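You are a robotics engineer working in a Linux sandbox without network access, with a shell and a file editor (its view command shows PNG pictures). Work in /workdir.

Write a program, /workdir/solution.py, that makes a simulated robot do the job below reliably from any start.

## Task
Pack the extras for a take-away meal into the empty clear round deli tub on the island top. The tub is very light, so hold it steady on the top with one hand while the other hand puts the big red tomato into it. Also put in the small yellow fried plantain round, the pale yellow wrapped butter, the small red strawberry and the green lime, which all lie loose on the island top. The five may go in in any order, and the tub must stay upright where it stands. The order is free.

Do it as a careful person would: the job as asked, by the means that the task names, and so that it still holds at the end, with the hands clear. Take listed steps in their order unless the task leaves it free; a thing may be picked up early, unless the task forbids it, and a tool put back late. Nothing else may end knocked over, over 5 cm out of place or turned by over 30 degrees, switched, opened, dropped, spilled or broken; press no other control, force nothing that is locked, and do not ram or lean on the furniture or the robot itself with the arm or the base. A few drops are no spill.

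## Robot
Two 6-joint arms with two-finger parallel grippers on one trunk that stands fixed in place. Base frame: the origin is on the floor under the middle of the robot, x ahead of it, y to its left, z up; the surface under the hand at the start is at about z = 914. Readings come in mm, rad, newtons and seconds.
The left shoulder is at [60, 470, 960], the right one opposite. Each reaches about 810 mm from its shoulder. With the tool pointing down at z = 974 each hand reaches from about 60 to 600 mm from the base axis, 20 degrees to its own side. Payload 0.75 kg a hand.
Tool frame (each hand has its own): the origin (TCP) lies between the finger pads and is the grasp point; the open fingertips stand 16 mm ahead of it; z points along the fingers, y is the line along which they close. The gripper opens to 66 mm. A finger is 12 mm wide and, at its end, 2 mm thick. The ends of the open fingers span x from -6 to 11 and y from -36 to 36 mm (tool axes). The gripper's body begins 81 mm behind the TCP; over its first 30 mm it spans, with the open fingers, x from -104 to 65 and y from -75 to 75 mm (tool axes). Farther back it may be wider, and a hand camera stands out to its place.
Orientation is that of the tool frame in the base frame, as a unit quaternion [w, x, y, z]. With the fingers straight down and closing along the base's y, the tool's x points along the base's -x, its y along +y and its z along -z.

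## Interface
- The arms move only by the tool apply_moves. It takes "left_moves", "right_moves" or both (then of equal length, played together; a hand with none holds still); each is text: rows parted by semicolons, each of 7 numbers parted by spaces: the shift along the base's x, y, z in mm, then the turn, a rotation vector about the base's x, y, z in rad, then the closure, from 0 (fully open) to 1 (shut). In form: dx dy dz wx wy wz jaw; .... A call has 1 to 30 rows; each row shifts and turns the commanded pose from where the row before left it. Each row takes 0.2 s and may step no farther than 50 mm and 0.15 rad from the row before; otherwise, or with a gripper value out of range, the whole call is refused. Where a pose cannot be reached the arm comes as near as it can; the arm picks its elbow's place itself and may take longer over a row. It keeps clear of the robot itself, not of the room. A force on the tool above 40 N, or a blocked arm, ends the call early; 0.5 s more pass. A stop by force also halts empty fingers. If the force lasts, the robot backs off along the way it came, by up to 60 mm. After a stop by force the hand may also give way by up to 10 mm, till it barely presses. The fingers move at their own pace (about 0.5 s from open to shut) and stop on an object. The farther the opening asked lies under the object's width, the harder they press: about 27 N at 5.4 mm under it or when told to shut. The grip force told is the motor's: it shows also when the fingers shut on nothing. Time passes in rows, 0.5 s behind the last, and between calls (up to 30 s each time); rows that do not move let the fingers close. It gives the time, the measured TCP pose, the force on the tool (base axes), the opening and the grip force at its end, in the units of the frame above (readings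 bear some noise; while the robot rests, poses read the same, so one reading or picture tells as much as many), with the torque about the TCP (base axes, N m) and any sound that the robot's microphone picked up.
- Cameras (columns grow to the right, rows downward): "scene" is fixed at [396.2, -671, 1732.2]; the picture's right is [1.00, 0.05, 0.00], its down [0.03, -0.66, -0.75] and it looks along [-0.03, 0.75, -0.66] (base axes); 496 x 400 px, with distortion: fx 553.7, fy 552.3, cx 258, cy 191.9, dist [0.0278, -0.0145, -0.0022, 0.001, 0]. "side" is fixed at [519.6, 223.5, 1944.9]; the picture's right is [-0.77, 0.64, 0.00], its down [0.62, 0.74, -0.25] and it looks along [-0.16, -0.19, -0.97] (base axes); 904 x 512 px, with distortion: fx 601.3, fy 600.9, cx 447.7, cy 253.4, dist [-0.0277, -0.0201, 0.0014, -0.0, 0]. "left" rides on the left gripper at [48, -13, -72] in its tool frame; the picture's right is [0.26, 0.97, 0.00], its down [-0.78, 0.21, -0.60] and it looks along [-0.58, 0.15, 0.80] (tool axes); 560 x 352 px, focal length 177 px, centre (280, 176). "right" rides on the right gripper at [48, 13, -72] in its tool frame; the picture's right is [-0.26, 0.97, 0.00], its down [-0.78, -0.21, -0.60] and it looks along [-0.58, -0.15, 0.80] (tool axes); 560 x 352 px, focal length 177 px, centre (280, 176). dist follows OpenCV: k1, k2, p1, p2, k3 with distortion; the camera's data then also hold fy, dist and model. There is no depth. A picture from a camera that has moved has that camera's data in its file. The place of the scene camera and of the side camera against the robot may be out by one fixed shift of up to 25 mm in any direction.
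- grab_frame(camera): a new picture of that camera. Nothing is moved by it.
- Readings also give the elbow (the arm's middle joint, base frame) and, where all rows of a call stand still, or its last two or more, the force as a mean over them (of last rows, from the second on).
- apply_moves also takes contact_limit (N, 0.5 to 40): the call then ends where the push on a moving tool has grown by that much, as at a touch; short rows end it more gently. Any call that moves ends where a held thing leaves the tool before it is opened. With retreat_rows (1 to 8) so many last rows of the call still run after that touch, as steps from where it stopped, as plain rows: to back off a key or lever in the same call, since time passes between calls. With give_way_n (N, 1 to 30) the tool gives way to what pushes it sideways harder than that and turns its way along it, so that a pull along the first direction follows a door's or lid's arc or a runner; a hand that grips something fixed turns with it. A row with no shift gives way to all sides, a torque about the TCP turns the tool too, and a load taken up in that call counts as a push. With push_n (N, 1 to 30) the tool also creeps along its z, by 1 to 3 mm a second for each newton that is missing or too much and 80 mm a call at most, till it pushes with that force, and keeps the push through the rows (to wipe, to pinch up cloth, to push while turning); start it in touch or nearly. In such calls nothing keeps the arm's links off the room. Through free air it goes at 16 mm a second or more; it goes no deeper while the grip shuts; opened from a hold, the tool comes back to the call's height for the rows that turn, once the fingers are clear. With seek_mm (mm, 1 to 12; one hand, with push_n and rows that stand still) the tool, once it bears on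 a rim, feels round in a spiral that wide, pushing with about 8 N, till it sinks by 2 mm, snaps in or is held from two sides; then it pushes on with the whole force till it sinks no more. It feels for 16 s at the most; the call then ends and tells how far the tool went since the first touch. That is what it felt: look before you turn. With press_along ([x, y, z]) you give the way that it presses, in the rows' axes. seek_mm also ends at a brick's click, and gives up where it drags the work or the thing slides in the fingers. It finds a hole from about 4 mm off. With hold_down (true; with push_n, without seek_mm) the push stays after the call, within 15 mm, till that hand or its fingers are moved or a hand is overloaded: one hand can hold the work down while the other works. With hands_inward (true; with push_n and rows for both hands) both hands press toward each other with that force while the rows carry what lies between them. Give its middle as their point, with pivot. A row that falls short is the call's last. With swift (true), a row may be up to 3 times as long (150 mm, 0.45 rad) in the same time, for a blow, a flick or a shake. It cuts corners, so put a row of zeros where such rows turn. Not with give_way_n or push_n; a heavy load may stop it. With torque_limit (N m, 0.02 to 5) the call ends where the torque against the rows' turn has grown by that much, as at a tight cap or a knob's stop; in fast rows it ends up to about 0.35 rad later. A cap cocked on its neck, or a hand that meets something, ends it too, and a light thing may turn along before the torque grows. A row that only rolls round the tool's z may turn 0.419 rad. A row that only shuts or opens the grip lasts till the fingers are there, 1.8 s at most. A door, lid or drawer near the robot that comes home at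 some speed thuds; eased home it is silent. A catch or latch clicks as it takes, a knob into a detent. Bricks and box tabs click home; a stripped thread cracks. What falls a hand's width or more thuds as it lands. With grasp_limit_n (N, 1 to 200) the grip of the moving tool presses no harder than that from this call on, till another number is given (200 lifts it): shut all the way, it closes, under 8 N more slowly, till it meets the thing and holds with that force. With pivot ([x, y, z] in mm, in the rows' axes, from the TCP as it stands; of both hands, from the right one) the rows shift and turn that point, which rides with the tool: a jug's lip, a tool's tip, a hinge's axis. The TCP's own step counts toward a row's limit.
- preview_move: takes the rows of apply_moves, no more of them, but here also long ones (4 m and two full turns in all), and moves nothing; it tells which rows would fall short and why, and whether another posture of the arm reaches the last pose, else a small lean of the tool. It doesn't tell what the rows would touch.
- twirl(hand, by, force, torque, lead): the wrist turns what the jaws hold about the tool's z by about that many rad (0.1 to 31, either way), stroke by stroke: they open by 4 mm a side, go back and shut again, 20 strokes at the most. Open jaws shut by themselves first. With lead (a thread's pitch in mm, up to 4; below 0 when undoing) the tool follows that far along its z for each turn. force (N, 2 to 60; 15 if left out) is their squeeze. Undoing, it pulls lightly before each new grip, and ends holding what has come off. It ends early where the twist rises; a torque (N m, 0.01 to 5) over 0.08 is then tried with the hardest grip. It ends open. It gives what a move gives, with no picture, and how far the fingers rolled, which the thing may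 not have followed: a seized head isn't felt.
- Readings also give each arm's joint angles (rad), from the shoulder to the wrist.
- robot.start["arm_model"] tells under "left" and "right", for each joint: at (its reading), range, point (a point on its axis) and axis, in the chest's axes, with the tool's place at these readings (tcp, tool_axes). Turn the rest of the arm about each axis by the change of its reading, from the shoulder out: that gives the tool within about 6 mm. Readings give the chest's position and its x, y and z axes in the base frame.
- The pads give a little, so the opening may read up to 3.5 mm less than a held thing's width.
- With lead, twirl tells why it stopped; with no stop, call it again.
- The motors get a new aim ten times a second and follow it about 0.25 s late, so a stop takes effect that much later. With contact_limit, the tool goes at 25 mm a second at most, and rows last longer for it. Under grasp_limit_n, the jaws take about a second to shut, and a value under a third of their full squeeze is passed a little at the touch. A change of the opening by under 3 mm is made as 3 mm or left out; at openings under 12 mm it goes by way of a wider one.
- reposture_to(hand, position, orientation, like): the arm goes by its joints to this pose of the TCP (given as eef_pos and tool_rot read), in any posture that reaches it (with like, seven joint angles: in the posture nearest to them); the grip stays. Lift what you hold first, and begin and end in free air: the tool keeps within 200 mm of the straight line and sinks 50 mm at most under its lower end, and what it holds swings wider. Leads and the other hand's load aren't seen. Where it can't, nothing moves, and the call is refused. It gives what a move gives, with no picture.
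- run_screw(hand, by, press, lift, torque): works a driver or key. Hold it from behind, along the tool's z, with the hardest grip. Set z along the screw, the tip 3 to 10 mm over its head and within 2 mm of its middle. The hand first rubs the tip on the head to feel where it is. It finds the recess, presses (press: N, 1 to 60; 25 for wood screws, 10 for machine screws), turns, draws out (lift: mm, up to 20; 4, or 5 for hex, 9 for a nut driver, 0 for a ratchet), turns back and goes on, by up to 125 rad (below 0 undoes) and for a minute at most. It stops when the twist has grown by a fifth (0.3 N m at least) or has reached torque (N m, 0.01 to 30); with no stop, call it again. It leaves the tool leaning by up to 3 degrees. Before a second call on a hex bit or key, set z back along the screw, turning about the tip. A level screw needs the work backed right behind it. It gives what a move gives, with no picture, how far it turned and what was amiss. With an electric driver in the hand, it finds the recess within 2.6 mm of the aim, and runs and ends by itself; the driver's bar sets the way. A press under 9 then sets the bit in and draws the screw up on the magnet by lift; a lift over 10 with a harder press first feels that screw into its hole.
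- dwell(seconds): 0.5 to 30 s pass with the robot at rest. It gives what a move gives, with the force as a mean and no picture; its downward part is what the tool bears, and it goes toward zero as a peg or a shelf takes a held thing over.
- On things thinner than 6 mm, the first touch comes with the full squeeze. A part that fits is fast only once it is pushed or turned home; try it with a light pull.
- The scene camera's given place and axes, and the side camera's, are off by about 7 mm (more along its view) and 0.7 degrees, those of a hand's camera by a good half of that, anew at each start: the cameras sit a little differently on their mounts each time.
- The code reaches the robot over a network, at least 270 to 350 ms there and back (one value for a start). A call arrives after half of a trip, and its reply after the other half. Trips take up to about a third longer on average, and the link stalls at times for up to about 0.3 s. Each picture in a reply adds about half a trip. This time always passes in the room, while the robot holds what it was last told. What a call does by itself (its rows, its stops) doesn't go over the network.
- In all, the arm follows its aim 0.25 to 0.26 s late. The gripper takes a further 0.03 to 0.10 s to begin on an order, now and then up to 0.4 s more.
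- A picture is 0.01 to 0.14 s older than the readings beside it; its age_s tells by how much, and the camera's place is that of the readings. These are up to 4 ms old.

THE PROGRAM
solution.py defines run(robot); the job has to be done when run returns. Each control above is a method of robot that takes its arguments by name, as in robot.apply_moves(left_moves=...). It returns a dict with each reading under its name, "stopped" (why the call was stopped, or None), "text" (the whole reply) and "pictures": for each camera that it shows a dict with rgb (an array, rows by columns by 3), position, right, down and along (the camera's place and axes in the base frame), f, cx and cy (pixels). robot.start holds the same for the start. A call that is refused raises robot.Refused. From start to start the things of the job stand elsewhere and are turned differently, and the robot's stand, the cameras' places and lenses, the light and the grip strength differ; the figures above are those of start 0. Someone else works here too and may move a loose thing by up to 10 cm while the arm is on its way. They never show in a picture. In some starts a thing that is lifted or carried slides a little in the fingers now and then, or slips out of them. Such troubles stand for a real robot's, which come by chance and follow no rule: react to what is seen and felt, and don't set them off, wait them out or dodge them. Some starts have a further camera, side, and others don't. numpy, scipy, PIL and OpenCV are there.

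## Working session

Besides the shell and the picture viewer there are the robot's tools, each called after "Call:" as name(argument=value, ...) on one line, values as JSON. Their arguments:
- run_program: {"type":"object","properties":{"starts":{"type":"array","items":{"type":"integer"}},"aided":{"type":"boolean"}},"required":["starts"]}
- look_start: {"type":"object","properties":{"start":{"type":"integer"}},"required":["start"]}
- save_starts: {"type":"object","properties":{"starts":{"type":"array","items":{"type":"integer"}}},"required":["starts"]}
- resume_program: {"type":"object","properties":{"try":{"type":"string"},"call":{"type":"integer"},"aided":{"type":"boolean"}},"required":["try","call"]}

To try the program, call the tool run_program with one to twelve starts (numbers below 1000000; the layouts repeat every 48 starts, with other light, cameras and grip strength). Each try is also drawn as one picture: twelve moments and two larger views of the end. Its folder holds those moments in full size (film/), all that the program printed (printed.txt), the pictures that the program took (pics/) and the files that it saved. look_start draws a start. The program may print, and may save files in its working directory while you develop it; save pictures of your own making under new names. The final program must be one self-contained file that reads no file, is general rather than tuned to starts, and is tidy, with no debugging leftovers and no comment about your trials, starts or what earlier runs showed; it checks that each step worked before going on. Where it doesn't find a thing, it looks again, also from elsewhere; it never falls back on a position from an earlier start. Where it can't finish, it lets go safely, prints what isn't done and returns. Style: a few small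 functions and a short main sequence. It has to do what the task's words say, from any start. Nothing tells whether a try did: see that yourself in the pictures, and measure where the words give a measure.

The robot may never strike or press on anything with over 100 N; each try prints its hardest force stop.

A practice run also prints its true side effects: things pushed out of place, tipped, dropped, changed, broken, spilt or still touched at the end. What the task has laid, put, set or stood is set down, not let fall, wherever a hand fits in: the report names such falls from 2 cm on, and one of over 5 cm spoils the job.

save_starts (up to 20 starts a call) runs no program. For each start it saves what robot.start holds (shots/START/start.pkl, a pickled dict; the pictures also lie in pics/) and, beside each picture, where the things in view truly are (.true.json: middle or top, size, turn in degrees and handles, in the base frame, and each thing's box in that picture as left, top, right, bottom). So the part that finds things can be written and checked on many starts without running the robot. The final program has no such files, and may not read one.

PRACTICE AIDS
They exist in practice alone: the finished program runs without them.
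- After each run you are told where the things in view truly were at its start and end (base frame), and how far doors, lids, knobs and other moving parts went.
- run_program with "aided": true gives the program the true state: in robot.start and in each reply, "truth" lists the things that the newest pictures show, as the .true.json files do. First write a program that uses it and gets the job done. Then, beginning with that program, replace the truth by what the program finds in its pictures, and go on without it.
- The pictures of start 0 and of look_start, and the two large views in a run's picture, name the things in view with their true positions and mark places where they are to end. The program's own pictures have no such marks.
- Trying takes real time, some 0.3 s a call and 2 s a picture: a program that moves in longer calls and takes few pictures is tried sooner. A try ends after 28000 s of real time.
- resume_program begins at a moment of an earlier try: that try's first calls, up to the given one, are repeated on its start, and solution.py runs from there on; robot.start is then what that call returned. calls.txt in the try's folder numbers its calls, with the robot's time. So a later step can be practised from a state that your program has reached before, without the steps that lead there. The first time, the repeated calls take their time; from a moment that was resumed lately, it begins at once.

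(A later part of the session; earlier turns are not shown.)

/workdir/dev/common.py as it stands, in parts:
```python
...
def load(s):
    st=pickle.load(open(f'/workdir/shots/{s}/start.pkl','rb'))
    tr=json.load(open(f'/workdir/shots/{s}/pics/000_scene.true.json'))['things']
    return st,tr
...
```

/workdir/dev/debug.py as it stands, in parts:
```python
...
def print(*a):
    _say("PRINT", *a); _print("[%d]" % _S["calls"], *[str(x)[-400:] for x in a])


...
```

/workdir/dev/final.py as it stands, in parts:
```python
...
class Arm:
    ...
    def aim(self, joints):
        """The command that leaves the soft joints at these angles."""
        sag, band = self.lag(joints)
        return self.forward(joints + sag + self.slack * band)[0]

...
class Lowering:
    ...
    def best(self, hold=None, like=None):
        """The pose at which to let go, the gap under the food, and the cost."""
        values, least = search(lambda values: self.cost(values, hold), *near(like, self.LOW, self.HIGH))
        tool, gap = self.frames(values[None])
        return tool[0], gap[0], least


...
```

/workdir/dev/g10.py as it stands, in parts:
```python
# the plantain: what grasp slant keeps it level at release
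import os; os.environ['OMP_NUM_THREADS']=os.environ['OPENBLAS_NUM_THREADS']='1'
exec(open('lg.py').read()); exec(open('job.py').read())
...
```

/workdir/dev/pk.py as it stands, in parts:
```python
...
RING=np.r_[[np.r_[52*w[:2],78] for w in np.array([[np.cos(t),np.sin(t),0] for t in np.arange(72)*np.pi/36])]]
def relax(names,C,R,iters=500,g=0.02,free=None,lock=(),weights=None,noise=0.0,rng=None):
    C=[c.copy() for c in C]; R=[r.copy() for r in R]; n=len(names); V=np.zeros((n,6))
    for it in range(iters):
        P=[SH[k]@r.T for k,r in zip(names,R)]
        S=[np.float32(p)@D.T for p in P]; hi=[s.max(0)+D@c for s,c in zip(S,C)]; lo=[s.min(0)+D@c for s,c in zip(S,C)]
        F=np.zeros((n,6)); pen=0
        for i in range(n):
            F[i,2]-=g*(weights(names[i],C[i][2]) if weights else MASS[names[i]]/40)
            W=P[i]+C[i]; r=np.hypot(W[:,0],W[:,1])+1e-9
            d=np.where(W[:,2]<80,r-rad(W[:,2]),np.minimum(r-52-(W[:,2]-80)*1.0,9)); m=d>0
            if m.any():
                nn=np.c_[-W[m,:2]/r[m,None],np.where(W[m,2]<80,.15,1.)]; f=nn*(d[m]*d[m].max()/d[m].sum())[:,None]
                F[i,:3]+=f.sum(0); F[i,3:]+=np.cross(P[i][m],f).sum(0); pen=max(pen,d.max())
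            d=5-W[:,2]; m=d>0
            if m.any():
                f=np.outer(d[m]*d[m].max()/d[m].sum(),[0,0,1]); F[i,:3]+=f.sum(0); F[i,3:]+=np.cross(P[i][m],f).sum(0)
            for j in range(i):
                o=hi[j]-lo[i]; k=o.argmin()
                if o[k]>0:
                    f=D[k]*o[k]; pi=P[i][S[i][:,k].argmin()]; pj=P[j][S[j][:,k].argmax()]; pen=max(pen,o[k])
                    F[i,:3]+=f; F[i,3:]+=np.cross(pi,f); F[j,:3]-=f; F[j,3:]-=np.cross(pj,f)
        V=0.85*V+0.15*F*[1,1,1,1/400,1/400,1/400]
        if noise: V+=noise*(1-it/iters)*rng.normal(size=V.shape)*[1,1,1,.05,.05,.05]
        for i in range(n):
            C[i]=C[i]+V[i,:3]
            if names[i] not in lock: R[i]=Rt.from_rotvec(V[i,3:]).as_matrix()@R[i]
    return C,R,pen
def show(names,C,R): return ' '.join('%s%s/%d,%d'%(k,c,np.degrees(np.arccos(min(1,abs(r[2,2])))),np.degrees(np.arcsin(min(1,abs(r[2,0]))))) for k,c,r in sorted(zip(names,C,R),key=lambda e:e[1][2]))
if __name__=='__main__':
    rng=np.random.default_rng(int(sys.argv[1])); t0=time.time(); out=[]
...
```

```bash
cd /workdir/dev; cat > mj.py <<'E'
# my own offline model of tub and foods (mm outside, m inside)
import os; os.environ['OMP_NUM_THREADS']=os.environ['OPENBLAS_NUM_THREADS']='1'
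import numpy as np, mujoco, sys, time
from scipy.spatial.transform import Rotation as Rt
from scipy.spatial import ConvexHull
PK={}; exec(open('/workdir/dev/pk.py').read().split("def relax")[0],PK)
SH={k:v[ConvexHull(v).vertices] for k,v in PK['SH'].items()}; SH['B']=SH['B']-[0,0,6]
MASS=dict(T=90,B=50,L=45,P=25,S=10); KEYS='STBLP'
D=np.float32(PK['fib'](600)); UPD=D[:,2]>0.04; SIDE=np.abs(D[:,2])<=0.04
rot=lambda *v:Rt.from_rotvec(v).as_matrix()
def build(mu,mut=None):
    mut=mut or mu; N=24; lean=np.arctan2(11,73); w=''
    for i in range(N):
        a=2*np.pi*i/N; R=rot(0,0,a)@rot(0,lean,0); q=np.roll(Rt.from_matrix(R).as_quat(),1); c=rot(0,0,a)@[48.,0,41]/1000
        w+='<geom type="box" size="0.0015 0.0072 0.0372" pos="%f %f %f" quat="%f %f %f %f" mass="0.0005" friction="%f .005 .0001"/>'%(*c,*q,mut)
    x='<mujoco><option timestep="0.002" cone="elliptic" impratio="3" integrator="implicitfast"/><default><geom condim="4" friction="%f .003 .0001" solref="0.006 1"/></default><asset>'%mu
    x+=''.join('<mesh name="%s" vertex="%s"/>'%(k,' '.join('%.5f'%t for t in SH[k].ravel()/1000)) for k in KEYS)
    x+='</asset><worldbody><geom type="plane" size="2 2 1" condim="6" friction="0.6 .003 .0005" priority="1"/>'
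    x+=''.join('<body name="%s" pos="%f 0.5 0.04"><freejoint/><inertial pos="0 0 0" mass="%f" diaginertia="%g %g %g"/><geom type="mesh" mesh="%s" friction="%f .003 .0001"/></body>'%(k,.2*i,MASS[k]/1000,*[MASS[k]/1000*.4*(np.abs(SH[k]).max(0).mean()/1000)**2]*3,k,mu) for i,k in enumerate(KEYS))
    x+='<body name="tub"><joint type="slide" axis="1 0 0" frictionloss="1.5" damping="2"/><joint type="slide" axis="0 1 0" frictionloss="1.5" damping="2"/><geom type="cylinder" size="0.044 0.002" pos="0 0 0.003" mass="0.02" friction="%f .005 .0001"/>%s</body></worldbody></mujoco>'%(mut,w)
    m=mujoco.MjModel.from_xml_string(x); m.dof_damping[:30]=np.concatenate([[0,0,0]+[MASS[k]*4e-7]*3 for k in KEYS]); return m
class World:
    def __init__(s,m): s.m,s.d,s.names=m,mujoco.MjData(m),[]
    def copy(s):
        o=World(s.m); o.d.qpos[:]=s.d.qpos; o.names=list(s.names); return o
    @property
    def tub(s): return np.r_[s.d.qpos[35:37]*1000,0]
    def get(s,k):
        q=s.d.qpos[7*KEYS.index(k):][:7]; return q[:3]*1000-s.tub,Rt.from_quat(np.roll(q[3:],-1)).as_matrix()
    def put(s,k,c,R):
        i=KEYS.index(k); s.d.qpos[7*i:7*i+7]=np.r_[(c+s.tub)/1000,np.roll(Rt.from_matrix(R).as_quat(),1)]; s.d.qvel[6*i:6*i+6]=0
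        if k not in s.names: s.names.append(k)
    def run(s,t=0.7): mujoco.mj_step(s.m,s.d,int(t/0.002))
    def tops(s,without=None):
        return [(np.float32(SH[k]@R.T)@D.T).max(0)+D@c for k in s.names if k!=without for c,R in [s.get(k)]]
    def rest(s,k,R,xy,tops):
        P=SH[k]@R.T; lo=(np.float32(P)@D.T).min(0); xy=np.atleast_2d(xy); W=P[None,:,:2]+xy[:,None]
        z=(np.interp(np.hypot(W[...,0],W[...,1]),[41,52,60],[5,78,78])-P[:,2]).max(1); lo=lo+xy@D[:,:2].T
        for hi in tops:
            o=hi-lo; z=np.where(o[:,SIDE].min(1)>0,np.maximum(z,(o[:,UPD]/D[UPD,2]).min(1)),z)
        return z
    def carry(s,k,c,R,z,press=4.):
        """lower the food on a spring to height z, or till it presses with so many N"""
        i=KEYS.index(k); s.put(k,c,R); aim=(c+s.tub)/1000; q=s.d.qpos[7*i:7*i+7]; v=s.d.qvel[6*i:6*i+6]; keep=q[3:].copy(); m=MASS[k]/1000
        for _ in range(400):
            if aim[2]<=z/1000 or (q[2]-aim[2])*600>press: break
            aim[2]-=0.00015; s.d.xfrc_applied[i+1,:3]=600*(aim-q[:3])-2*np.sqrt(600*m)*.4*v[:3]+[0,0,9.81*m]; q[3:]=keep; v[3:]=0; mujoco.mj_step(s.m,s.d)
        s.d.xfrc_applied[:]=0; v[:]=0
    def press(s,k,F=5.,floor=66,noise=np.zeros(2)):
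        """a fingertip that sticks to the food's top presses down"""
        i=KEYS.index(k); c,R=s.get(k); p=np.r_[noise,0]; P=SH[k]@R.T; eq=ConvexHull(P).equations; e=eq[eq[:,2]>.02]
        p[2]=(-(e[:,:2]@noise+e[:,3])/e[:,2]).min(); own=R.T@p/1000; q=s.d.qpos[7*i:7*i+7]; at=q[:3]+p/1000; lever=np.zeros(3); f=np.zeros(3)
        for n in range(300):
            mujoco.mju_rotVecQuat(lever,own,q[3:]); f[:2]=np.clip(300*(at-q[:3]-lever)[:2]-1.*s.d.qvel[6*i:6*i+2],-.5*F,.5*F); f[2]=-F*min(n/120,1)-3*min(s.d.qvel[6*i+2],0)
            if q[2]*1000<floor: break
            s.d.xfrc_applied[i+1,:3]=f; mujoco.mju_cross(s.d.xfrc_applied[i+1,3:],lever,f); mujoco.mj_step(s.m,s.d)
        s.d.xfrc_applied[:]=0; s.d.qvel[:]=0; s.run(.4)
ORI=dict(f=np.eye(3),e=rot(0,np.pi/2,0),r=rot(np.pi/2,0,0),h=rot(0,np.pi/4,0),t=rot(np.pi/4,0,0),u=rot(-np.pi/4,0,0))   # body y is radial: e turns about the radial axis, r about the tangential one
LOW=dict(S=55,T=72,B=75,L=70,P=70)
def place(w,k,ori,rng,low=None,noise=2.5,tuck=5):
    tops=w.tops(); best=[]; flip=rot(0,0,np.pi*rng.integers(2))
    for a in rng.uniform(0,1)+np.arange(24)*np.pi/12:
        u=np.array([np.cos(a),np.sin(a)]); R=rot(0,0,a+np.pi/2)@ORI[ori]@flip; rr=np.array([41,44,47,50])-((SH[k]@R.T)[:,:2]@u).max()
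        z=w.rest(k,R,rr[:,None]*u,tops); c=np.maximum(z,25)-.7*rr+rng.normal(size=4)*1.5; j=c.argmin(); best.append((c[j],rr[j]*u,R,z[j]))
    _,xy,R,z=min(best,key=lambda b:b[0]); xy=xy+rng.normal(size=2)*noise; R=rot(*rng.normal(size=3)*.13)@R
    low=low or max(LOW[k]+18*(ori in 'er'),88*(len(w.names)>=3)); z=max(z+2,low)
    w.carry(k,np.r_[xy,max(w.rest(k,R,xy,tops)[0]+1,z+3)],R,z); w.run()
    c=w.get(k)[0]
    if tuck and k in 'LP' and c[2]>76 and np.hypot(*c[:2])<47: w.press(k,tuck,noise=rng.normal(size=2)*3)
def ends(w): return np.array([[c[2] if np.hypot(*c[:2])<50 else 130,np.hypot(*c[:2])] for k in KEYS for c in [w.get(k)[0]]])
def trial(m,spec,rng):
    w=World(m)
    for k,o in zip(spec[::2],spec[1::2]): place(w,k,o,rng)
    return ends(w)
def report(spec,o):
    x=o[:,:,0].max(1); return '%s z %s r %s max %s >78 %2.0f%% >84 %2.0f%% >90 %2.0f%%'%(spec,np.median(o[:,:,0],0),np.median(o[:,:,1],0),np.percentile(x,[10,50,90]),*[100*(x>t).mean() for t in(78,84,90)])
if __name__=='__main__':
    m=build(float(sys.argv[1]))
    for spec in sys.argv[3:]:
        rng=np.random.default_rng(0); t=time.time(); o=np.array([trial(m,spec,rng) for _ in range(int(sys.argv[2]))]); print(report(spec,o),'%.0fs'%(time.time()-t),flush=True)
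E
(python3 mj.py 0.5 20 SfTfBeLfPf SfTfBeLfPt SfTfBeLfPr > /tmp/a.txt 2>&1 & python3 mj.py 0.9 20 SfTfBeLfPf SfTfBeLfPt SfTfBeLfPr > /tmp/b.txt 2>&1; wait); cat /tmp/a.txt /tmp/b.txt
```

```text
SfTfBeLfPf z [18. 29. 71. 72. 65.] r [29. 16. 26. 27. 30.] max [71. 73. 76.] >78 10% >84  0% >90  0% 5s
SfTfBeLfPt z [18. 29. 69. 73. 71.] r [28. 16. 26. 28. 32.] max [72. 74. 83.] >78 20% >84 10% >90  0% 6s
SfTfBeLfPr z [18. 29. 71. 72. 69.] r [28. 16. 26. 27. 33.] max [71. 72. 80.] >78 30% >84  5% >90  0% 6s
SfTfBeLfPf z [18. 29. 71. 73. 70.] r [28. 16. 27. 27. 31.] max [71. 76. 85.] >78 50% >84 15% >90  0% 5s
SfTfBeLfPt z [18. 30. 69. 71. 73.] r [28. 16. 27. 27. 31.] max [72. 74. 87.] >78 35% >84 15% >90  0% 6s
SfTfBeLfPr z [18. 29. 71. 72. 71.] r [27. 16. 27. 27. 32.] max [71. 73. 84.] >78 20% >84 10% >90  0% 6s
```

```bash
cd /workdir/dev; python3 - <<'E'
s=open('mj.py').read()
s=s.replace("MASS=dict(T=90","""for k,size in dict(B=(74.5,49.5,62),T=(59.5,57.5,50.5),L=(44,50,43)).items():
    lo,hi=SH[k].min(0),SH[k].max(0); SH[k]=(SH[k]-(lo+hi)/2)*size/(hi-lo)
MASS=dict(T=90""",1)
open('mj.py','w').write(s)
E
cat > mj1.py <<'E'
exec(open('mj.py').read().split("if __name__")[0])
import itertools
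m=build(0.8); n=0
for o in itertools.permutations('TBLP'):
  for order in ('S'+''.join(o),''.join(o)+'S'):
    for b in 'fer':
      for p in 'fr':
        n+=1
        if (n+n//2)%2!=int(sys.argv[1]): continue
        spec=''.join(k+dict(B=b,P=p).get(k,'f') for k in order); rng=np.random.default_rng(0)
        out=[trial(m,spec,rng) for _ in range(5)]
        if np.median(np.array(out)[:,:,0].max(1))<88: out+=[trial(m,spec,rng) for _ in range(19)]
        out=np.array(out); print('%.1f'%np.minimum(out[:,:,0].max(1),105).mean(),report(spec,out),flush=True)
E
(timeout 560 python3 mj1.py 0 > /tmp/a.txt 2>&1 & timeout 560 python3 mj1.py 1 > /tmp/b.txt 2>&1; wait); cat /tmp/a.txt /tmp/b.txt | wc -l; cat /tmp/a.txt /tmp/b.txt | sort -n | head -24
```

```text
288
79.1 SfTfBeLfPf z [18. 30. 75. 75. 71.] r [27. 16. 27. 27. 31.] max [75. 78. 86.] >78 50% >84 12% >90  0%
81.9 SfTfBfLfPf z [18. 30. 77. 76. 81.] r [28. 16. 27. 27. 33.] max [76. 82. 87.] >78 79% >84 33% >90  0%
81.9 SfTfBfPfLf z [18. 30. 76. 78. 66.] r [27. 16. 27. 28. 31.] max [77. 82. 88.] >78 79% >84 25% >90  8%
82.3 SfTfBePfLf z [18. 30. 74. 78. 66.] r [27. 16. 27. 28. 31.] max [76. 80. 92.] >78 62% >84 29% >90 17%
82.8 SfTfBfLfPr z [18. 30. 77. 76. 82.] r [27. 16. 27. 27. 35.] max [77. 82. 89.] >78 83% >84 38% >90  4%
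82.9 SfTfBePrLf z [18. 30. 73. 82. 69.] r [28. 16. 27. 28. 33.] max [75. 82. 91.] >78 75% >84 33% >90 17%
83.0 SfTfBeLfPr z [17. 30. 77. 75. 76.] r [29. 16. 27. 27. 34.] max [77. 82. 90.] >78 79% >84 38% >90 12%
83.5 SfTfBfPrLf z [18. 30. 76. 80. 69.] r [27. 16. 27. 28. 32.] max [77. 83. 91.] >78 75% >84 46% >90 12%
83.6 TfPrLfBeSf z [62. 30. 84. 65. 30.] r [36. 16. 28. 25. 27.] max [79. 84. 88.] >78 96% >84 42% >90  0%
83.7 TfPrBeLfSf z [65. 30. 81. 73. 43.] r [37. 16. 26. 27. 27.] max [77. 83. 92.] >78 79% >84 46% >90 17%
84.0 TfPrBfLfSf z [62. 30. 85. 74. 36.] r [36. 16. 26. 27. 27.] max [78. 85. 87.] >78 83% >84 62% >90  0%
84.2 TfBfLfPfSf z [75. 30. 76. 76. 82.] r [39. 16. 27. 27. 33.] max [80. 84. 88.] >78 92% >84 42% >90  8%
84.4 SfTfPrBeLf z [18. 30. 83. 72. 46.] r [27. 16. 28. 27. 27.] max [79. 84. 92.] >78 92% >84 33% >90 12%
84.4 TfBePfLfSf z [79. 30. 75. 77. 65.] r [40. 16. 27. 27. 30.] max [78. 82. 95.] >78 88% >84 42% >90 17%
84.5 SfBrPrTfLf z [17. 83. 32. 82. 60.] r [30. 24. 15. 30. 29.] max [82. 84. 88.] >78 100% >84 46% >90  8%
84.7 BfPrTfLfSf z [59. 78. 36. 85. 24.] r [35. 23. 16. 29. 26.] max [82. 85. 86.] >78 100% >84 67% >90  4%
84.7 SfBrTfLfPf z [18. 80. 32. 80. 81.] r [30. 23. 15. 29. 33.] max [80. 84. 91.] >78 100% >84 50% >90 17%
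84.9 SfBfPrTfLf z [18. 80. 39. 84. 44.] r [29. 24. 16. 29. 26.] max [82. 85. 87.] >78 100% >84 67% >90  4%
84.9 TfLfBePfSf z [68. 30. 83. 62. 75.] r [37. 16. 28. 25. 31.] max [82. 85. 88.] >78 100% >84 58% >90  8%
85.0 BrPrTfLfSf z [59. 77. 27. 85. 64.] r [36. 23. 13. 30. 31.] max [78. 86. 90.] >78 92% >84 71% >90 12%
85.0 TfBfLfPrSf z [71. 30. 75. 75. 86.] r [38. 16. 27. 27. 35.] max [80. 86. 89.] >78 96% >84 62% >90  0%
85.1 TfLfBePrSf z [72. 30. 84. 63. 76.] r [39. 16. 28. 25. 33.] max [81. 85. 89.] >78 100% >84 58% >90  4%
85.2 BfPfTfLfSf z [71. 83. 36. 80. 52.] r [37. 24. 16. 29. 28.] max [83. 85. 87.] >78 100% >84 75% >90  4%
85.3 BrLfTfPfSf z [57. 83. 27. 68. 84.] r [36. 24. 11. 26. 33.] max [83. 84. 87.] >78 100% >84 50% >90  4%
```

```bash
cd /workdir/dev; cat > mj2.py <<'E'
exec(open('mj.py').read().split("if __name__")[0])
m=build(float(sys.argv[1])); W=[]; rng=np.random.default_rng(1)
while len(W)<150:
    w=World(m)
    for k,o in zip('STBL','ffef'): place(w,k,o,rng)
    if np.hypot(*w.get('L')[0][:2])<45: W.append(w)
print('B',np.percentile([[np.hypot(*w.get('B')[0][:2]),w.get('B')[0][2],w.get('L')[0][2]] for w in W],[10,50,90],axis=0).T.ravel())
ORI['g']=rot(0,.35,0); ORI['v']=rot(.35,0,0); ORI['w']=rot(-.35,0,0)
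for ori,low,tuck in [('f',95,5),('g',95,5),('v',95,5),('w',95,5),('h',95,5),('t',95,5),('u',95,5),('r',95,5),('e',95,5),('f',88,5),('f',95,0),('f',95,3),('f',95,10),('h',95,10)]:
    rng=np.random.default_rng(2); z=[]
    for w in W:
        w=w.copy(); place(w,'P',ori,rng,low,tuck=tuck); z.append(ends(w)[4,0])
    z=np.array(z); print(ori,low,tuck,'pct',np.percentile(z,[25,50,75,90]),'>78 %2.0f%% >84 %2.0f%% >90 %2.0f%% out %2.0f%%'%tuple(100*(z>t).mean() for t in(78,84,90,120)),flush=True)
E
(timeout 560 python3 mj2.py 0.6 > /tmp/a.txt 2>&1 & timeout 560 python3 mj2.py 1.0 > /tmp/b.txt 2>&1; wait); cat /tmp/a.txt /tmp/b.txt
```

```text
B [25. 27. 29. 71. 75. 80. 72. 75. 77.]
f 95 5 pct [66. 68. 82. 87.] >78 35% >84 18% >90  3% out  1%
g 95 5 pct [66. 70. 83. 86.] >78 38% >84 23% >90  3% out  1%
v 95 5 pct [70. 74. 82. 88.] >78 33% >84 21% >90  6% out  1%
w 95 5 pct [67. 75. 84. 87.] >78 47% >84 25% >90  1% out  0%
h 95 5 pct [67. 73. 82. 87.] >78 35% >84 19% >90  6% out  1%
t 95 5 pct [69. 73. 83. 89.] >78 33% >84 22% >90  5% out  1%
u 95 5 pct [68. 81. 84. 86.] >78 55% >84 25% >90  1% out  1%
r 95 5 pct [70. 72. 83. 88.] >78 35% >84 20% >90  5% out  1%
e 95 5 pct [71. 80. 86. 91.] >78 51% >84 31% >90 11% out  1%
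f 88 5 pct [66. 70. 83. 87.] >78 41% >84 23% >90  5% out  1%
f 95 0 pct [68. 83. 88. 90.] >78 67% >84 47% >90 12% out  2%
f 95 3 pct [67. 74. 84. 87.] >78 44% >84 25% >90  5% out  1%
f 95 10 pct [66. 67. 79. 85.] >78 25% >84 13% >90  3% out  1%
h 95 10 pct [66. 68. 76. 86.] >78 24% >84 17% >90  5% out  1%
B [25. 27. 28. 68. 75. 80. 72. 75. 79.]
f 95 5 pct [68. 77. 85. 89.] >78 48% >84 28% >90  3% out  0%
g 95 5 pct [69. 78. 85. 88.] >78 51% >84 30% >90  4% out  1%
v 95 5 pct [72. 78. 86. 89.] >78 48% >84 33% >90  7% out  1%
w 95 5 pct [68. 76. 84. 88.] >78 47% >84 28% >90  5% out  1%
h 95 5 pct [69. 75. 84. 86.] >78 44% >84 25% >90  4% out  1%
t 95 5 pct [72. 77. 86. 90.] >78 47% >84 29% >90  8% out  0%
u 95 5 pct [73. 82. 85. 87.] >78 60% >84 33% >90  4% out  1%
r 95 5 pct [72. 76. 86. 89.] >78 47% >84 33% >90  7% out  1%
e 95 5 pct [76. 83. 87. 90.] >78 65% >84 41% >90 11% out  1%
f 88 5 pct [68. 76. 85. 89.] >78 45% >84 28% >90  5% out  0%
f 95 0 pct [69. 84. 89. 91.] >78 69% >84 50% >90 18% out  1%
f 95 3 pct [68. 81. 86. 89.] >78 58% >84 31% >90  6% out  0%
f 95 10 pct [67. 74. 83. 88.] >78 39% >84 23% >90  2% out  0%
h 95 10 pct [68. 74. 82. 85.] >78 35% >84 19% >90  3% out  1%
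```

```bash
cd /workdir/dev; python3 - <<'E'
s=open('mj.py').read()
s=s.replace("%s</body></worldbody></mujoco>'%(mut,w)","""%s</body>'%(mut,w)
    x+='<body name="tip" pos="0 0 0.3" gravcomp="1">'+''.join('<joint type="slide" name="j%d" axis="%d %d %d" damping="15"/>'%(i,*np.eye(3)[i]) for i in range(3))+'<joint type="hinge" axis="0 0 1" damping="5" armature="1"/>'
    x+=''.join('<geom type="box" size="0.005 0.0012 0.012" pos="0 %f 0.012" mass="0.1" friction="1 .003 .0001"/>'%y for y in(-.007,.007))+'</body></worldbody><actuator>'
    x+=''.join('<position joint="j%d" kp="600"/>'%i for i in range(3))+'</actuator></mujoco>'""",1)
s=s.replace("ORI=dict(","""def _tip(s): return s.d.qpos[37:40]*1000+[0,0,300]
def _tip_to(s,p,yaw=None):
    s.d.ctrl[:]=(p-[0,0,300])/1000
    if yaw is not None: s.d.qpos[37:41]=np.r_[s.d.ctrl,yaw]; s.d.qvel[32:36]=0
def _poke(s,k,rng,F=5.,off=(0,0),wiggle=None,drift=(0,0),floor=66,sd=3):
    '''off, drift: (outward, sideways) mm; wiggle: offsets gone through under load'''
    c,R=s.get(k); u=c[:2]/np.hypot(*c[:2]); A=np.c_[u,[-u[1],u[0]]]; top=(SH[k]@R.T)[:,2].max(); half=np.abs(SH[k]).max(0).mean()
    aim=np.r_[c[:2]+A@off+rng.normal(size=2)*sd,c[2]+top+1]+s.tub; low=floor+half; s.m.dof_frictionloss[30:32]=3.5; _tip_to(s,aim,rng.uniform(0,3.14))
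    def down():
        for _ in range(150):
            if (_tip(s)[2]-aim[2])*.6>F or aim[2]<low-F/.6 or _tip(s)[2]<low: break
            aim[2]-=.4; _tip_to(s,aim); s.run(.012)
    down(); mid=aim[:2].copy()
    for o in wiggle or []:
        if _tip(s)[2]<low+2: break
        for xy in np.linspace(aim[:2],mid+A@o,12): aim[:2]=xy; _tip_to(s,aim); s.run(.012)
        down()
    for z in np.linspace(aim[2],aim[2]+35,15): aim[2]=z; _tip_to(s,aim); s.run(.012)
    _tip_to(s,np.array([0,0,300.]),0); s.m.dof_frictionloss[30:32]=1.5; s.run(.3)
World.poke=_poke
ORI=dict(""",1)
s=s.replace("w.press(k,tuck,noise=rng.normal(size=2)*3)","w.poke(k,rng,tuck)")
open('mj.py','w').write(s)
E
cat > mj3.py <<'E'
exec(open('mj.py').read().split("if __name__")[0])
m=build(float(sys.argv[1])); W=[]; rng=np.random.default_rng(1); n=0
while len(W)<80:
    w=World(m); n+=1
    for k,o in zip('STBL','ffef'): place(w,k,o,rng)
    place(w,'P',rng.choice(list('fhtu')),rng,95,tuck=0)
    if 76<ends(w)[4,0]<120 and ends(w)[3,0]<120: W.append(w)
print(len(W),'of',n)
hi=lambda w:78<ends(w)[4,0]<120
circ=lambda r,n=1:[(r*np.cos(a),r*np.sin(a)) for a in np.arange(4*n)*np.pi/2]+[(0,0)]
def rep(*steps):
    def go(w,rng):
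        for i,kw in enumerate(steps):
            if i==0 or hi(w): w.poke(kw.get('k','P'),rng,**{a:b for a,b in kw.items() if a!='k'})
    return go
V={'none':rep(),'once':rep({}),'F10':rep(dict(F=10)),'twice':rep({},{}),'thrice':rep({},{},{}),'in6':rep(dict(off=(-6,0))),'out6':rep(dict(off=(6,0))),
'circ5':rep(dict(wiggle=circ(5))),'circ10':rep(dict(wiggle=circ(10))),'circ10x2':rep(dict(wiggle=circ(10,2))),'pull10':rep(dict(wiggle=[(-10,0)])),'push10':rep(dict(wiggle=[(10,0)])),
'side10':rep(dict(wiggle=[(0,10),(0,-10)]*2)),'rad10':rep(dict(wiggle=[(-10,0),(10,0)]*2)),'+in':rep({},dict(off=(-9,0))),'+out':rep({},dict(off=(9,0))),'+sides':rep({},dict(off=(0,9)),dict(off=(0,-9)))}
for name,go in V.items():
    rng=np.random.default_rng(2); z=[]
    for w in W:
        w=w.copy(); t=w.tub; go(w,rng); z.append([ends(w)[:,0].max(),np.linalg.norm(w.tub-t)])
    z,t=np.array(z).T; print('%-9s'%name,'pct',np.percentile(z,[25,50,75,90]),'>78 %2.0f%% >84 %2.0f%% >90 %2.0f%% out %2.0f%%'%tuple(100*(z>t).mean() for t in(78,84,90,120)),'tub %.1f %.0f'%(t.mean(),t.max()),flush=True)
E
(timeout 560 python3 mj3.py 0.6 > /tmp/a.txt 2>&1 & timeout 560 python3 mj3.py 1.0 > /tmp/b.txt 2>&1; wait); paste /tmp/a.txt /tmp/b.txt
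```

```text
80 of 107	80 of 102
none      pct [83. 86. 89. 91.] >78 99% >84 68% >90 15% out  0% tub 0.0 0	none      pct [82. 87. 90. 92.] >78 95% >84 69% >90 28% out  0% tub 0.0 0
once      pct [79. 84. 87. 89.] >78 75% >84 49% >90 10% out  0% tub 3.5 18	once      pct [78. 84. 88. 91.] >78 74% >84 51% >90 16% out  0% tub 3.3 16
F10       pct [76. 79. 85. 89.] >78 52% >84 28% >90  5% out  0% tub 7.1 27	F10       pct [76. 81. 87. 90.] >78 60% >84 36% >90 12% out  0% tub 7.4 27
twice     pct [76. 81. 85. 89.] >78 62% >84 30% >90  4% out  0% tub 4.7 18	twice     pct [77. 82. 87. 91.] >78 66% >84 44% >90 14% out  0% tub 4.3 16
thrice    pct [76. 79. 85. 88.] >78 51% >84 29% >90  4% out  0% tub 5.5 14	thrice    pct [76. 81. 87. 90.] >78 60% >84 39% >90 14% out  0% tub 5.4 16
in6       pct [77. 83. 86. 90.] >78 72% >84 41% >90 10% out  0% tub 4.6 20	in6       pct [77. 84. 88. 91.] >78 72% >84 50% >90 16% out  0% tub 3.9 17
out6      pct [77. 84. 87. 90.] >78 74% >84 48% >90 10% out  0% tub 3.1 15	out6      pct [77. 85. 88. 91.] >78 74% >84 55% >90 18% out  0% tub 3.0 11
circ5     pct [76. 79. 84. 86.] >78 52% >84 28% >90  5% out  0% tub 8.6 27	circ5     pct [76. 80. 86. 90.] >78 57% >84 34% >90 10% out  0% tub 8.5 31
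circ10    pct [76. 77. 83. 86.] >78 49% >84 21% >90  4% out  0% tub 10.6 29	circ10    pct [76. 80. 86. 90.] >78 60% >84 35% >90 11% out  1% tub 9.8 35
circ10x2  pct [75. 77. 83. 86.] >78 45% >84 16% >90  2% out  0% tub 13.4 32	circ10x2  pct [76. 78. 85. 90.] >78 52% >84 30% >90 10% out  1% tub 12.6 41
pull10    pct [76. 82. 86. 89.] >78 62% >84 36% >90  8% out  0% tub 7.1 18	pull10    pct [77. 83. 88. 91.] >78 68% >84 45% >90 14% out  0% tub 6.9 17
push10    pct [77. 83. 86. 89.] >78 69% >84 41% >90 10% out  0% tub 9.6 25	push10    pct [77. 83. 88. 91.] >78 71% >84 48% >90 16% out  0% tub 9.3 24
side10    pct [76. 77. 83. 86.] >78 48% >84 21% >90  4% out  0% tub 11.3 28	side10    pct [76. 80. 86. 90.] >78 59% >84 34% >90 11% out  0% tub 10.9 30
rad10     pct [76. 78. 84. 88.] >78 50% >84 28% >90  6% out  0% tub 11.1 28	rad10     pct [76. 80. 86. 90.] >78 57% >84 35% >90 14% out  0% tub 11.5 35
+in       pct [76. 80. 86. 88.] >78 56% >84 31% >90  4% out  0% tub 5.7 19	+in       pct [77. 82. 87. 91.] >78 69% >84 44% >90 14% out  0% tub 5.1 20
+out      pct [76. 81. 86. 89.] >78 61% >84 35% >90  4% out  0% tub 5.0 24	+out      pct [77. 82. 87. 91.] >78 64% >84 42% >90 14% out  0% tub 4.4 16
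+sides    pct [76. 79. 84. 88.] >78 54% >84 30% >90  4% out  0% tub 6.2 27	+sides    pct [76. 81. 87. 90.] >78 59% >84 36% >90 14% out  0% tub 6.3 26
```

```bash
cd /workdir/dev; cat > mj4.py <<'E'
exec(open('mj.py').read().split("if __name__")[0])
import pickle
m=build(0.8); rng=np.random.default_rng(int(sys.argv[1])); X=[]; t0=time.time()
bear=lambda c:np.degrees(np.arctan2(c[1],c[0]))
while time.time()-t0<240:
    w=World(m)
    for k,o in zip('STB','ffe'): place(w,k,o,rng)
    (B,R),T,S=w.get('B'),w.get('T')[0],w.get('S')[0]; u=np.r_[B[:2]/np.hypot(*B[:2]),0]; v=np.cross([0,0,1],u); s=np.sign(R[:,2]@v) or 1; v=v*s   # v: toward the butter's own top
    rel=lambda c:(s*(bear(c)-bear(B)))%360
    ax=R[:,0]*np.sign(R[2,0]); q=w.d.qpos.copy()
    place(w,'L','f',rng); L=w.get('L')[0]; place(w,'P','f',rng,95); e=ends(w)
    X.append([min(e[2:,0].max(),100),e[3,0],e[4,0],np.hypot(*B[:2]),B[2],np.degrees(np.arcsin(ax@u)),np.degrees(np.arcsin(ax@v)),np.degrees(np.arctan(R[:,1]@v/(R[:,1]@u))),np.hypot(*T[:2]),rel(T),rel(S),rel(L),(rel(L)-180)*np.sign(rel(T)-180),(rel(L)-180),np.abs(rel(T)-180),np.abs(rel(L)-180)])
pickle.dump(np.array(X),open('/tmp/x%s.pkl'%sys.argv[1],'wb'))
E
(python3 mj4.py 0 & python3 mj4.py 1; wait); python3 - <<'E'
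import numpy as np,pickle
np.set_printoptions(precision=0,suppress=True,linewidth=200)
X=np.vstack([pickle.load(open('/tmp/x%d.pkl'%i,'rb')) for i in(0,1)]); print(len(X),'>84',(X[:,0]>84).mean(),'>78',(X[:,0]>78).mean())
for j,n in enumerate('rB zB Bout Bside Bface rT bT bS bL L*T L-180 |T| |L|'.split(),3):
    o=np.array_split(np.argsort(X[:,j]),7); print('%-6s'%n,np.array([np.median(X[i,j]) for i in o]),'>84:',np.array([100*(X[i,0]>84).mean() for i in o]),'zP>78',np.array([100*(X[i,2]>78).mean() for i in o]))
E
```

```text
2247 >84 0.3840676457498887 >78 0.6755674232309746
rB     [24. 26. 26. 27. 27. 28. 29.] >84: [73. 49. 45. 29. 29. 25. 20.] zP>78 [81. 67. 61. 50. 43. 38. 36.]
zB     [70. 73. 75. 76. 77. 79. 82.] >84: [56. 40. 33. 38. 35. 30. 36.] zP>78 [65. 59. 49. 54. 52. 48. 48.]
Bout   [-4.  7. 14. 20. 24. 27. 31.] >84: [72. 36. 31. 28. 29. 36. 37.] zP>78 [80. 57. 46. 43. 44. 53. 51.]
Bside  [-2.  6. 11. 14. 19. 25. 38.] >84: [46. 36. 35. 36. 31. 31. 52.] zP>78 [61. 53. 53. 52. 47. 49. 59.]
Bface  [-33. -26. -24. -22. -19. -17. -15.] >84: [40. 27. 30. 39. 40. 46. 48.] zP>78 [46. 43. 51. 54. 56. 63. 62.]
rT     [11. 13. 15. 16. 16. 16. 17.] >84: [40. 38. 43. 41. 39. 32. 35.] zP>78 [58. 52. 58. 56. 54. 48. 49.]
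bT     [ 97. 124. 137. 149. 159. 173. 198.] >84: [24. 37. 44. 43. 41. 40. 39.] zP>78 [37. 57. 60. 59. 61. 56. 46.]
bS     [ 11.  64. 271. 299. 316. 332. 349.] >84: [39. 35. 33. 34. 40. 45. 43.] zP>78 [51. 46. 49. 48. 57. 61. 61.]
bL     [122. 138. 149. 159. 170. 182. 194.] >84: [ 7. 32. 70. 78. 43. 17. 23.] zP>78 [17. 52. 83. 93. 67. 37. 26.]
L*T    [-43. -11.  -0.  12.  23.  35.  51.] >84: [24. 20. 20. 48. 82. 61. 15.] zP>78 [29. 34. 41. 71. 93. 76. 31.]
L-180  [-58. -42. -31. -21. -10.   2.  14.] >84: [ 7. 32. 70. 78. 43. 17. 23.] zP>78 [17. 52. 83. 93. 67. 37. 26.]
|T|    [ 5. 15. 25. 34. 44. 58. 85.] >84: [39. 39. 40. 48. 42. 35. 26.] zP>78 [52. 53. 57. 60. 61. 52. 40.]
|L|    [ 3.  9. 15. 22. 32. 42. 58.] >84: [19. 25. 48. 73. 65. 33.  7.] zP>78 [40. 46. 64. 81. 75. 52. 17.]
```

```bash
cd /workdir/dev; cat > mj5.py <<'E'
exec(open('mj.py').read().split("if __name__")[0])
m=build(float(sys.argv[1])); W=[]; rng=np.random.default_rng(1)
bear=lambda c:np.degrees(np.arctan2(c[1],c[0]))
while len(W)<130:
    w=World(m)
    for k,o in zip('STB','ffe'): place(w,k,o,rng)
    W.append(w)
def seen(w,rng):
    '''the state as perceived'''
    p=w.copy()
    for k in w.names:
        c,R=w.get(k); p.put(k,c+rng.normal(size=3)*dict(B=2.5,T=3,S=4).get(k,1.5),rot(*rng.normal(size=3)*.15)@R)
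    return p
A=np.arange(48)*np.pi/24; U=np.c_[np.cos(A),np.sin(A)]
def arc(p,k,r): return p.rest(k,np.eye(3),U*r,p.tops())
def drop(w,k,xy,rng,low=92,tuck=5,**kw):
    xy=xy+rng.normal(size=2)*2.5; R=rot(*rng.normal(size=3)*.3)@rot(0,0,rng.uniform(0,6.3)); z=w.rest(k,R,xy,w.tops())[0]
    w.carry(k,np.r_[xy,max(z+1,low+3)],R,low); w.run(); c=w.get(k)[0]
    if tuck and c[2]>76 and np.hypot(*c[:2])<47: w.poke(k,rng,tuck,**kw)
RAD=dict(L=28.5,P=30)
def policy(order='LP',hug=0,rise=None,side=0,shove=0):
    def go(w,rng):
        p=seen(w,rng); k=order[0]; z=arc(p,k,RAD[k]); B,R=p.get('B'); d=np.linalg.norm(U*RAD[k]-B[:2],axis=1); top=U@R[:2,2]
        j=(z+hug*d-side*top).argmin() if rise is None else np.where(z<z.min()+rise,d-side*top,999).argmin()
        drop(w,k,U[j]*RAD[k],rng)
        if shove:
            p=seen(w,rng); c=p.get(k)[0]; s=np.sign(np.cross(c,p.get('B')[0])[2]); w.poke(k,rng,3,off=(0,-s*8),wiggle=[(-2,s*shove)],floor=40)
        p=seen(w,rng); k=order[1]; j=arc(p,k,RAD[k]).argmin(); drop(w,k,U[j]*RAD[k],rng,95)
    return go
def test(spec):
    rng=np.random.default_rng(2); z=[]; go=eval('policy(%s)'%spec)
    for w in W:
        w=w.copy(); t=w.tub; go(w,rng); e=ends(w); z.append([e[3:,0].max(),np.linalg.norm(w.tub-t),e[3,0],e[4,0]])
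    z,t,l,p=np.array(z).T; print('%-22s'%spec,np.percentile(z,[25,50,75,90]),'>78 %2.0f >84 %2.0f >90 %2.0f out %2.0f'%tuple(100*(z>t).mean() for t in(78,84,90,120)),'tub %.1f L %.0f P %.0f'%(t.mean(),l.mean(),p.mean()),flush=True)
if __name__=='__main__':
    for spec in sys.argv[2:]: test(spec)
E
S='"LP" hug=.5 hug=1 hug=2 rise=4 rise=8 rise=14 rise=8,side=10 rise=8,side=-10 shove=5 "PL" "PL",rise=4 "PL",rise=8 "PL",rise=14'
(timeout 570 python3 mj5.py 0.6 $S > /tmp/a.txt 2>&1 & timeout 570 python3 mj5.py 1.0 $S > /tmp/b.txt 2>&1; wait); paste /tmp/a.txt /tmp/b.txt | cut -c1-200
```

```text
"LP"                   [73. 76. 81. 85.] >78 35 >84 18 >90  5 out  0 tub 2.9 L 74 P 73	"LP"                   [75. 78. 85. 90.] >78 50 >84 29 >90 11 out  0 tub 3.4 L 75 P 77
hug=.5                 [74. 76. 82. 88.] >78 39 >84 22 >90  7 out  1 tub 2.8 L 75 P 73	hug=.5                 [75. 76. 84. 89.] >78 41 >84 26 >90  8 out  2 tub 3.5 L 77 P 73
hug=1                  [ 74.  76.  84. 130.] >78 32 >84 26 >90 15 out 14 tub 3.0 L 82 P 70	hug=1                  [75. 76. 82. 92.] >78 37 >84 22 >90 11 out  8 tub 3.8 L 80 P 72
hug=2                  [ 89. 130. 130. 130.] >78 79 >84 76 >90 75 out 73 tub 3.4 L 115 P 68	hug=2                  [ 85. 130. 130. 130.] >78 80 >84 75 >90 69 out 68 tub 3.8 L 112 P 71
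rise=4                 [74. 76. 82. 87.] >78 33 >84 22 >90  4 out  0 tub 2.8 L 75 P 71	rise=4                 [75. 78. 84. 89.] >78 48 >84 25 >90  8 out  0 tub 3.9 L 76 P 75
rise=8                 [74. 76. 82. 87.] >78 32 >84 18 >90  2 out  0 tub 3.5 L 75 P 71	rise=8                 [75. 77. 82. 87.] >78 40 >84 22 >90  7 out  0 tub 3.7 L 76 P 73
rise=14                [75. 76. 81. 87.] >78 32 >84 18 >90  5 out  0 tub 3.7 L 76 P 70	rise=14                [75. 76. 82. 89.] >78 35 >84 18 >90  9 out  1 tub 4.5 L 77 P 72
rise=8,side=10         [74. 76. 82. 87.] >78 35 >84 17 >90  5 out  0 tub 2.9 L 76 P 71	rise=8,side=10         [75. 77. 85. 88.] >78 44 >84 28 >90  5 out  0 tub 3.7 L 76 P 75
rise=8,side=-10        [73. 76. 83. 89.] >78 35 >84 22 >90  8 out  0 tub 3.2 L 76 P 71	rise=8,side=-10        [74. 77. 82. 87.] >78 41 >84 20 >90  7 out  1 tub 3.6 L 76 P 73
shove=5                [74. 76. 84. 88.] >78 40 >84 24 >90  5 out  0 tub 5.2 L 74 P 74	shove=5                [74. 77. 83. 87.] >78 42 >84 22 >90  6 out  0 tub 5.7 L 75 P 75
"PL"                   [75. 76. 82. 90.] >78 29 >84 22 >90 10 out  2 tub 2.2 L 79 P 66	"PL"                   [75. 77. 82. 89.] >78 38 >84 18 >90 10 out  0 tub 3.1 L 79 P 68
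"PL",rise=4            [74. 76. 77. 86.] >78 22 >84 14 >90  5 out  0 tub 2.6 L 76 P 67	"PL",rise=4            [75. 78. 85. 89.] >78 50 >84 28 >90  8 out  1 tub 3.0 L 80 P 69
"PL",rise=8            [73. 75. 77. 86.] >78 22 >84 14 >90  5 out  1 tub 2.5 L 76 P 67	"PL",rise=8            [74. 77. 83. 90.] >78 42 >84 23 >90  9 out  1 tub 2.8 L 78 P 70
"PL",rise=14           [72. 75. 76. 85.] >78 18 >84 12 >90  5 out  1 tub 2.2 L 76 P 67	"PL",rise=14           [74. 76. 83. 87.] >78 39 >84 19 >90  7 out  1 tub 3.6 L 78 P 70
```

```bash
cd /workdir/dev; cat > mj6.py <<'E'
exec(open('mj5.py').read().split("if __name__=='__main__':\n    for spec")[0])
plain=policy
def policy(*a,B=None,**k):
    rest=plain(*a,**k)
    def go(w,rng):
        if B is not None: w.poke('B',rng,**{**dict(F=6,floor=20),**B})
        rest(w,rng)
    return go
for spec in sys.argv[2:]: test(spec)
E
S='rise=12,B={} rise=12,B=dict(F=12) rise=12,B=dict(off=(8,0)) rise=12,B=dict(wiggle=[(8,0)]) rise=12,B=dict(off=(-8,0)) "PL",rise=14,B={} "PL",rise=14,B=dict(wiggle=[(8,0)]) "PL",rise=20 "PL",rise=14,side=10 "PL",rise=14,side=-10'
(timeout 570 python3 mj6.py 0.6 $S > /tmp/a.txt 2>&1 & timeout 570 python3 mj6.py 1.0 $S > /tmp/b.txt 2>&1; wait); cat /tmp/a.txt /tmp/b.txt | cut -c1-200
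```

```text
rise=12,B={}           [75. 76. 81. 88.] >78 35 >84 17 >90 10 out  0 tub 4.4 L 77 P 70
rise=12,B=dict(F=12)   [75. 76. 84. 91.] >78 38 >84 25 >90 13 out  1 tub 8.8 L 78 P 71
rise=12,B=dict(off=(8,0)) [75. 76. 82. 87.] >78 32 >84 17 >90  8 out  2 tub 5.5 L 77 P 71
rise=12,B=dict(wiggle=[(8,0)]) [75. 76. 81. 87.] >78 33 >84 17 >90  5 out  0 tub 9.1 L 76 P 70
rise=12,B=dict(off=(-8,0)) [75. 76. 83. 89.] >78 34 >84 21 >90  7 out  0 tub 5.1 L 76 P 71
"PL",rise=14,B={}      [74. 75. 77. 88.] >78 22 >84 17 >90  8 out  0 tub 3.9 L 77 P 68
"PL",rise=14,B=dict(wiggle=[(8,0)]) [74. 75. 77. 87.] >78 22 >84 14 >90  8 out  1 tub 7.4 L 77 P 67
"PL",rise=20           [73. 75. 77. 85.] >78 19 >84 12 >90  5 out  0 tub 2.4 L 76 P 67
"PL",rise=14,side=10   [72. 75. 76. 85.] >78 18 >84 12 >90  5 out  1 tub 2.2 L 76 P 67
"PL",rise=14,side=-10  [75. 76. 79. 87.] >78 29 >84 19 >90  5 out  0 tub 2.6 L 76 P 68
rise=12,B={}           [75. 76. 82. 90.] >78 37 >84 22 >90 11 out  1 tub 4.9 L 78 P 72
rise=12,B=dict(F=12)   [75. 77. 84. 92.] >78 42 >84 24 >90 15 out  2 tub 10.3 L 79 P 71
rise=12,B=dict(off=(8,0)) [75. 77. 84. 90.] >78 40 >84 25 >90 12 out  2 tub 5.4 L 78 P 72
rise=12,B=dict(wiggle=[(8,0)]) [75. 76. 82. 90.] >78 39 >84 22 >90 10 out  0 tub 9.6 L 77 P 72
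rise=12,B=dict(off=(-8,0)) [75. 77. 83. 90.] >78 42 >84 22 >90 10 out  2 tub 5.4 L 78 P 72
"PL",rise=14,B={}      [74. 76. 84. 90.] >78 39 >84 25 >90 11 out  2 tub 4.6 L 79 P 70
"PL",rise=14,B=dict(wiggle=[(8,0)]) [75. 76. 82. 90.] >78 41 >84 19 >90 10 out  2 tub 9.0 L 79 P 70
"PL",rise=20           [74. 76. 81. 87.] >78 36 >84 17 >90  9 out  2 tub 2.9 L 78 P 70
"PL",rise=14,side=10   [74. 76. 83. 87.] >78 40 >84 19 >90  7 out  1 tub 3.5 L 78 P 70
"PL",rise=14,side=-10  [75. 77. 80. 89.] >78 32 >84 18 >90  8 out  2 tub 3.6 L 78 P 69
```

```bash
cd /workdir/dev; sed -n 1,40p p1.py | cut -c1-200 | sed -n '1,/__name__/p'; sed -n 1,12p sim2.py | cut -c1-200
```

```text
exec(open('core.py').read()+open('find.py').read()+open('plan.py').read())
from common import load
import sys,time
np.set_printoptions(precision=2,suppress=True,linewidth=200)
class R: pass
def setup(s):
    st,tr=load(s); r=R(); r.start=st
    arms=[Arm(r,'left'),Arm(r,'right')]
    foods=menu()
    import json,glob
    T={}
    for fn in glob.glob(f'/workdir/shots/{s}/pics/*.true.json'):
        for t in json.load(open(fn))['things']: T[t['name']]=t
    for f in foods:
        t=[t for n,t in T.items() if f.name in n][0]
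        f.frame=pose([*t['centre'][:2],TOP+f.half[2]],turn(np.radians(t['yaw']+90)*UP))
    return arms,foods,np.array(T['empty deli tub']['centre'][:2])
if __name__=='__main__':
import os,sys,time
os.environ['OMP_NUM_THREADS']=os.environ['OPENBLAS_NUM_THREADS']='1'
import numpy as np
PK={}; exec(open('pk2.py').read().split("if __name__=='__main__'")[0].replace("exec(open('pk.py').read().split(\"if __name__\")[0])",open('pk.py').read().split("if __name__")[0]),PK)
exec(open('p1.py').read().split("if __name__")[0])
exec(open(sys.argv[1]).read())
cv2.setNumThreads(1)
np.set_printoptions(precision=0,suppress=True,linewidth=220)
KEY=dict(tomato='T',strawberry='S',butter='B',plantain='P',lime='L')
def body(food,frame,tub):
    F=frame@pose([0,0,-3 if food.name=='butter' else 0],turn(UP*np.pi/2) if food.name=='butter' else np.eye(3))
    return F[:3,3]-[*tub,TOP],F[:3,:3]
```

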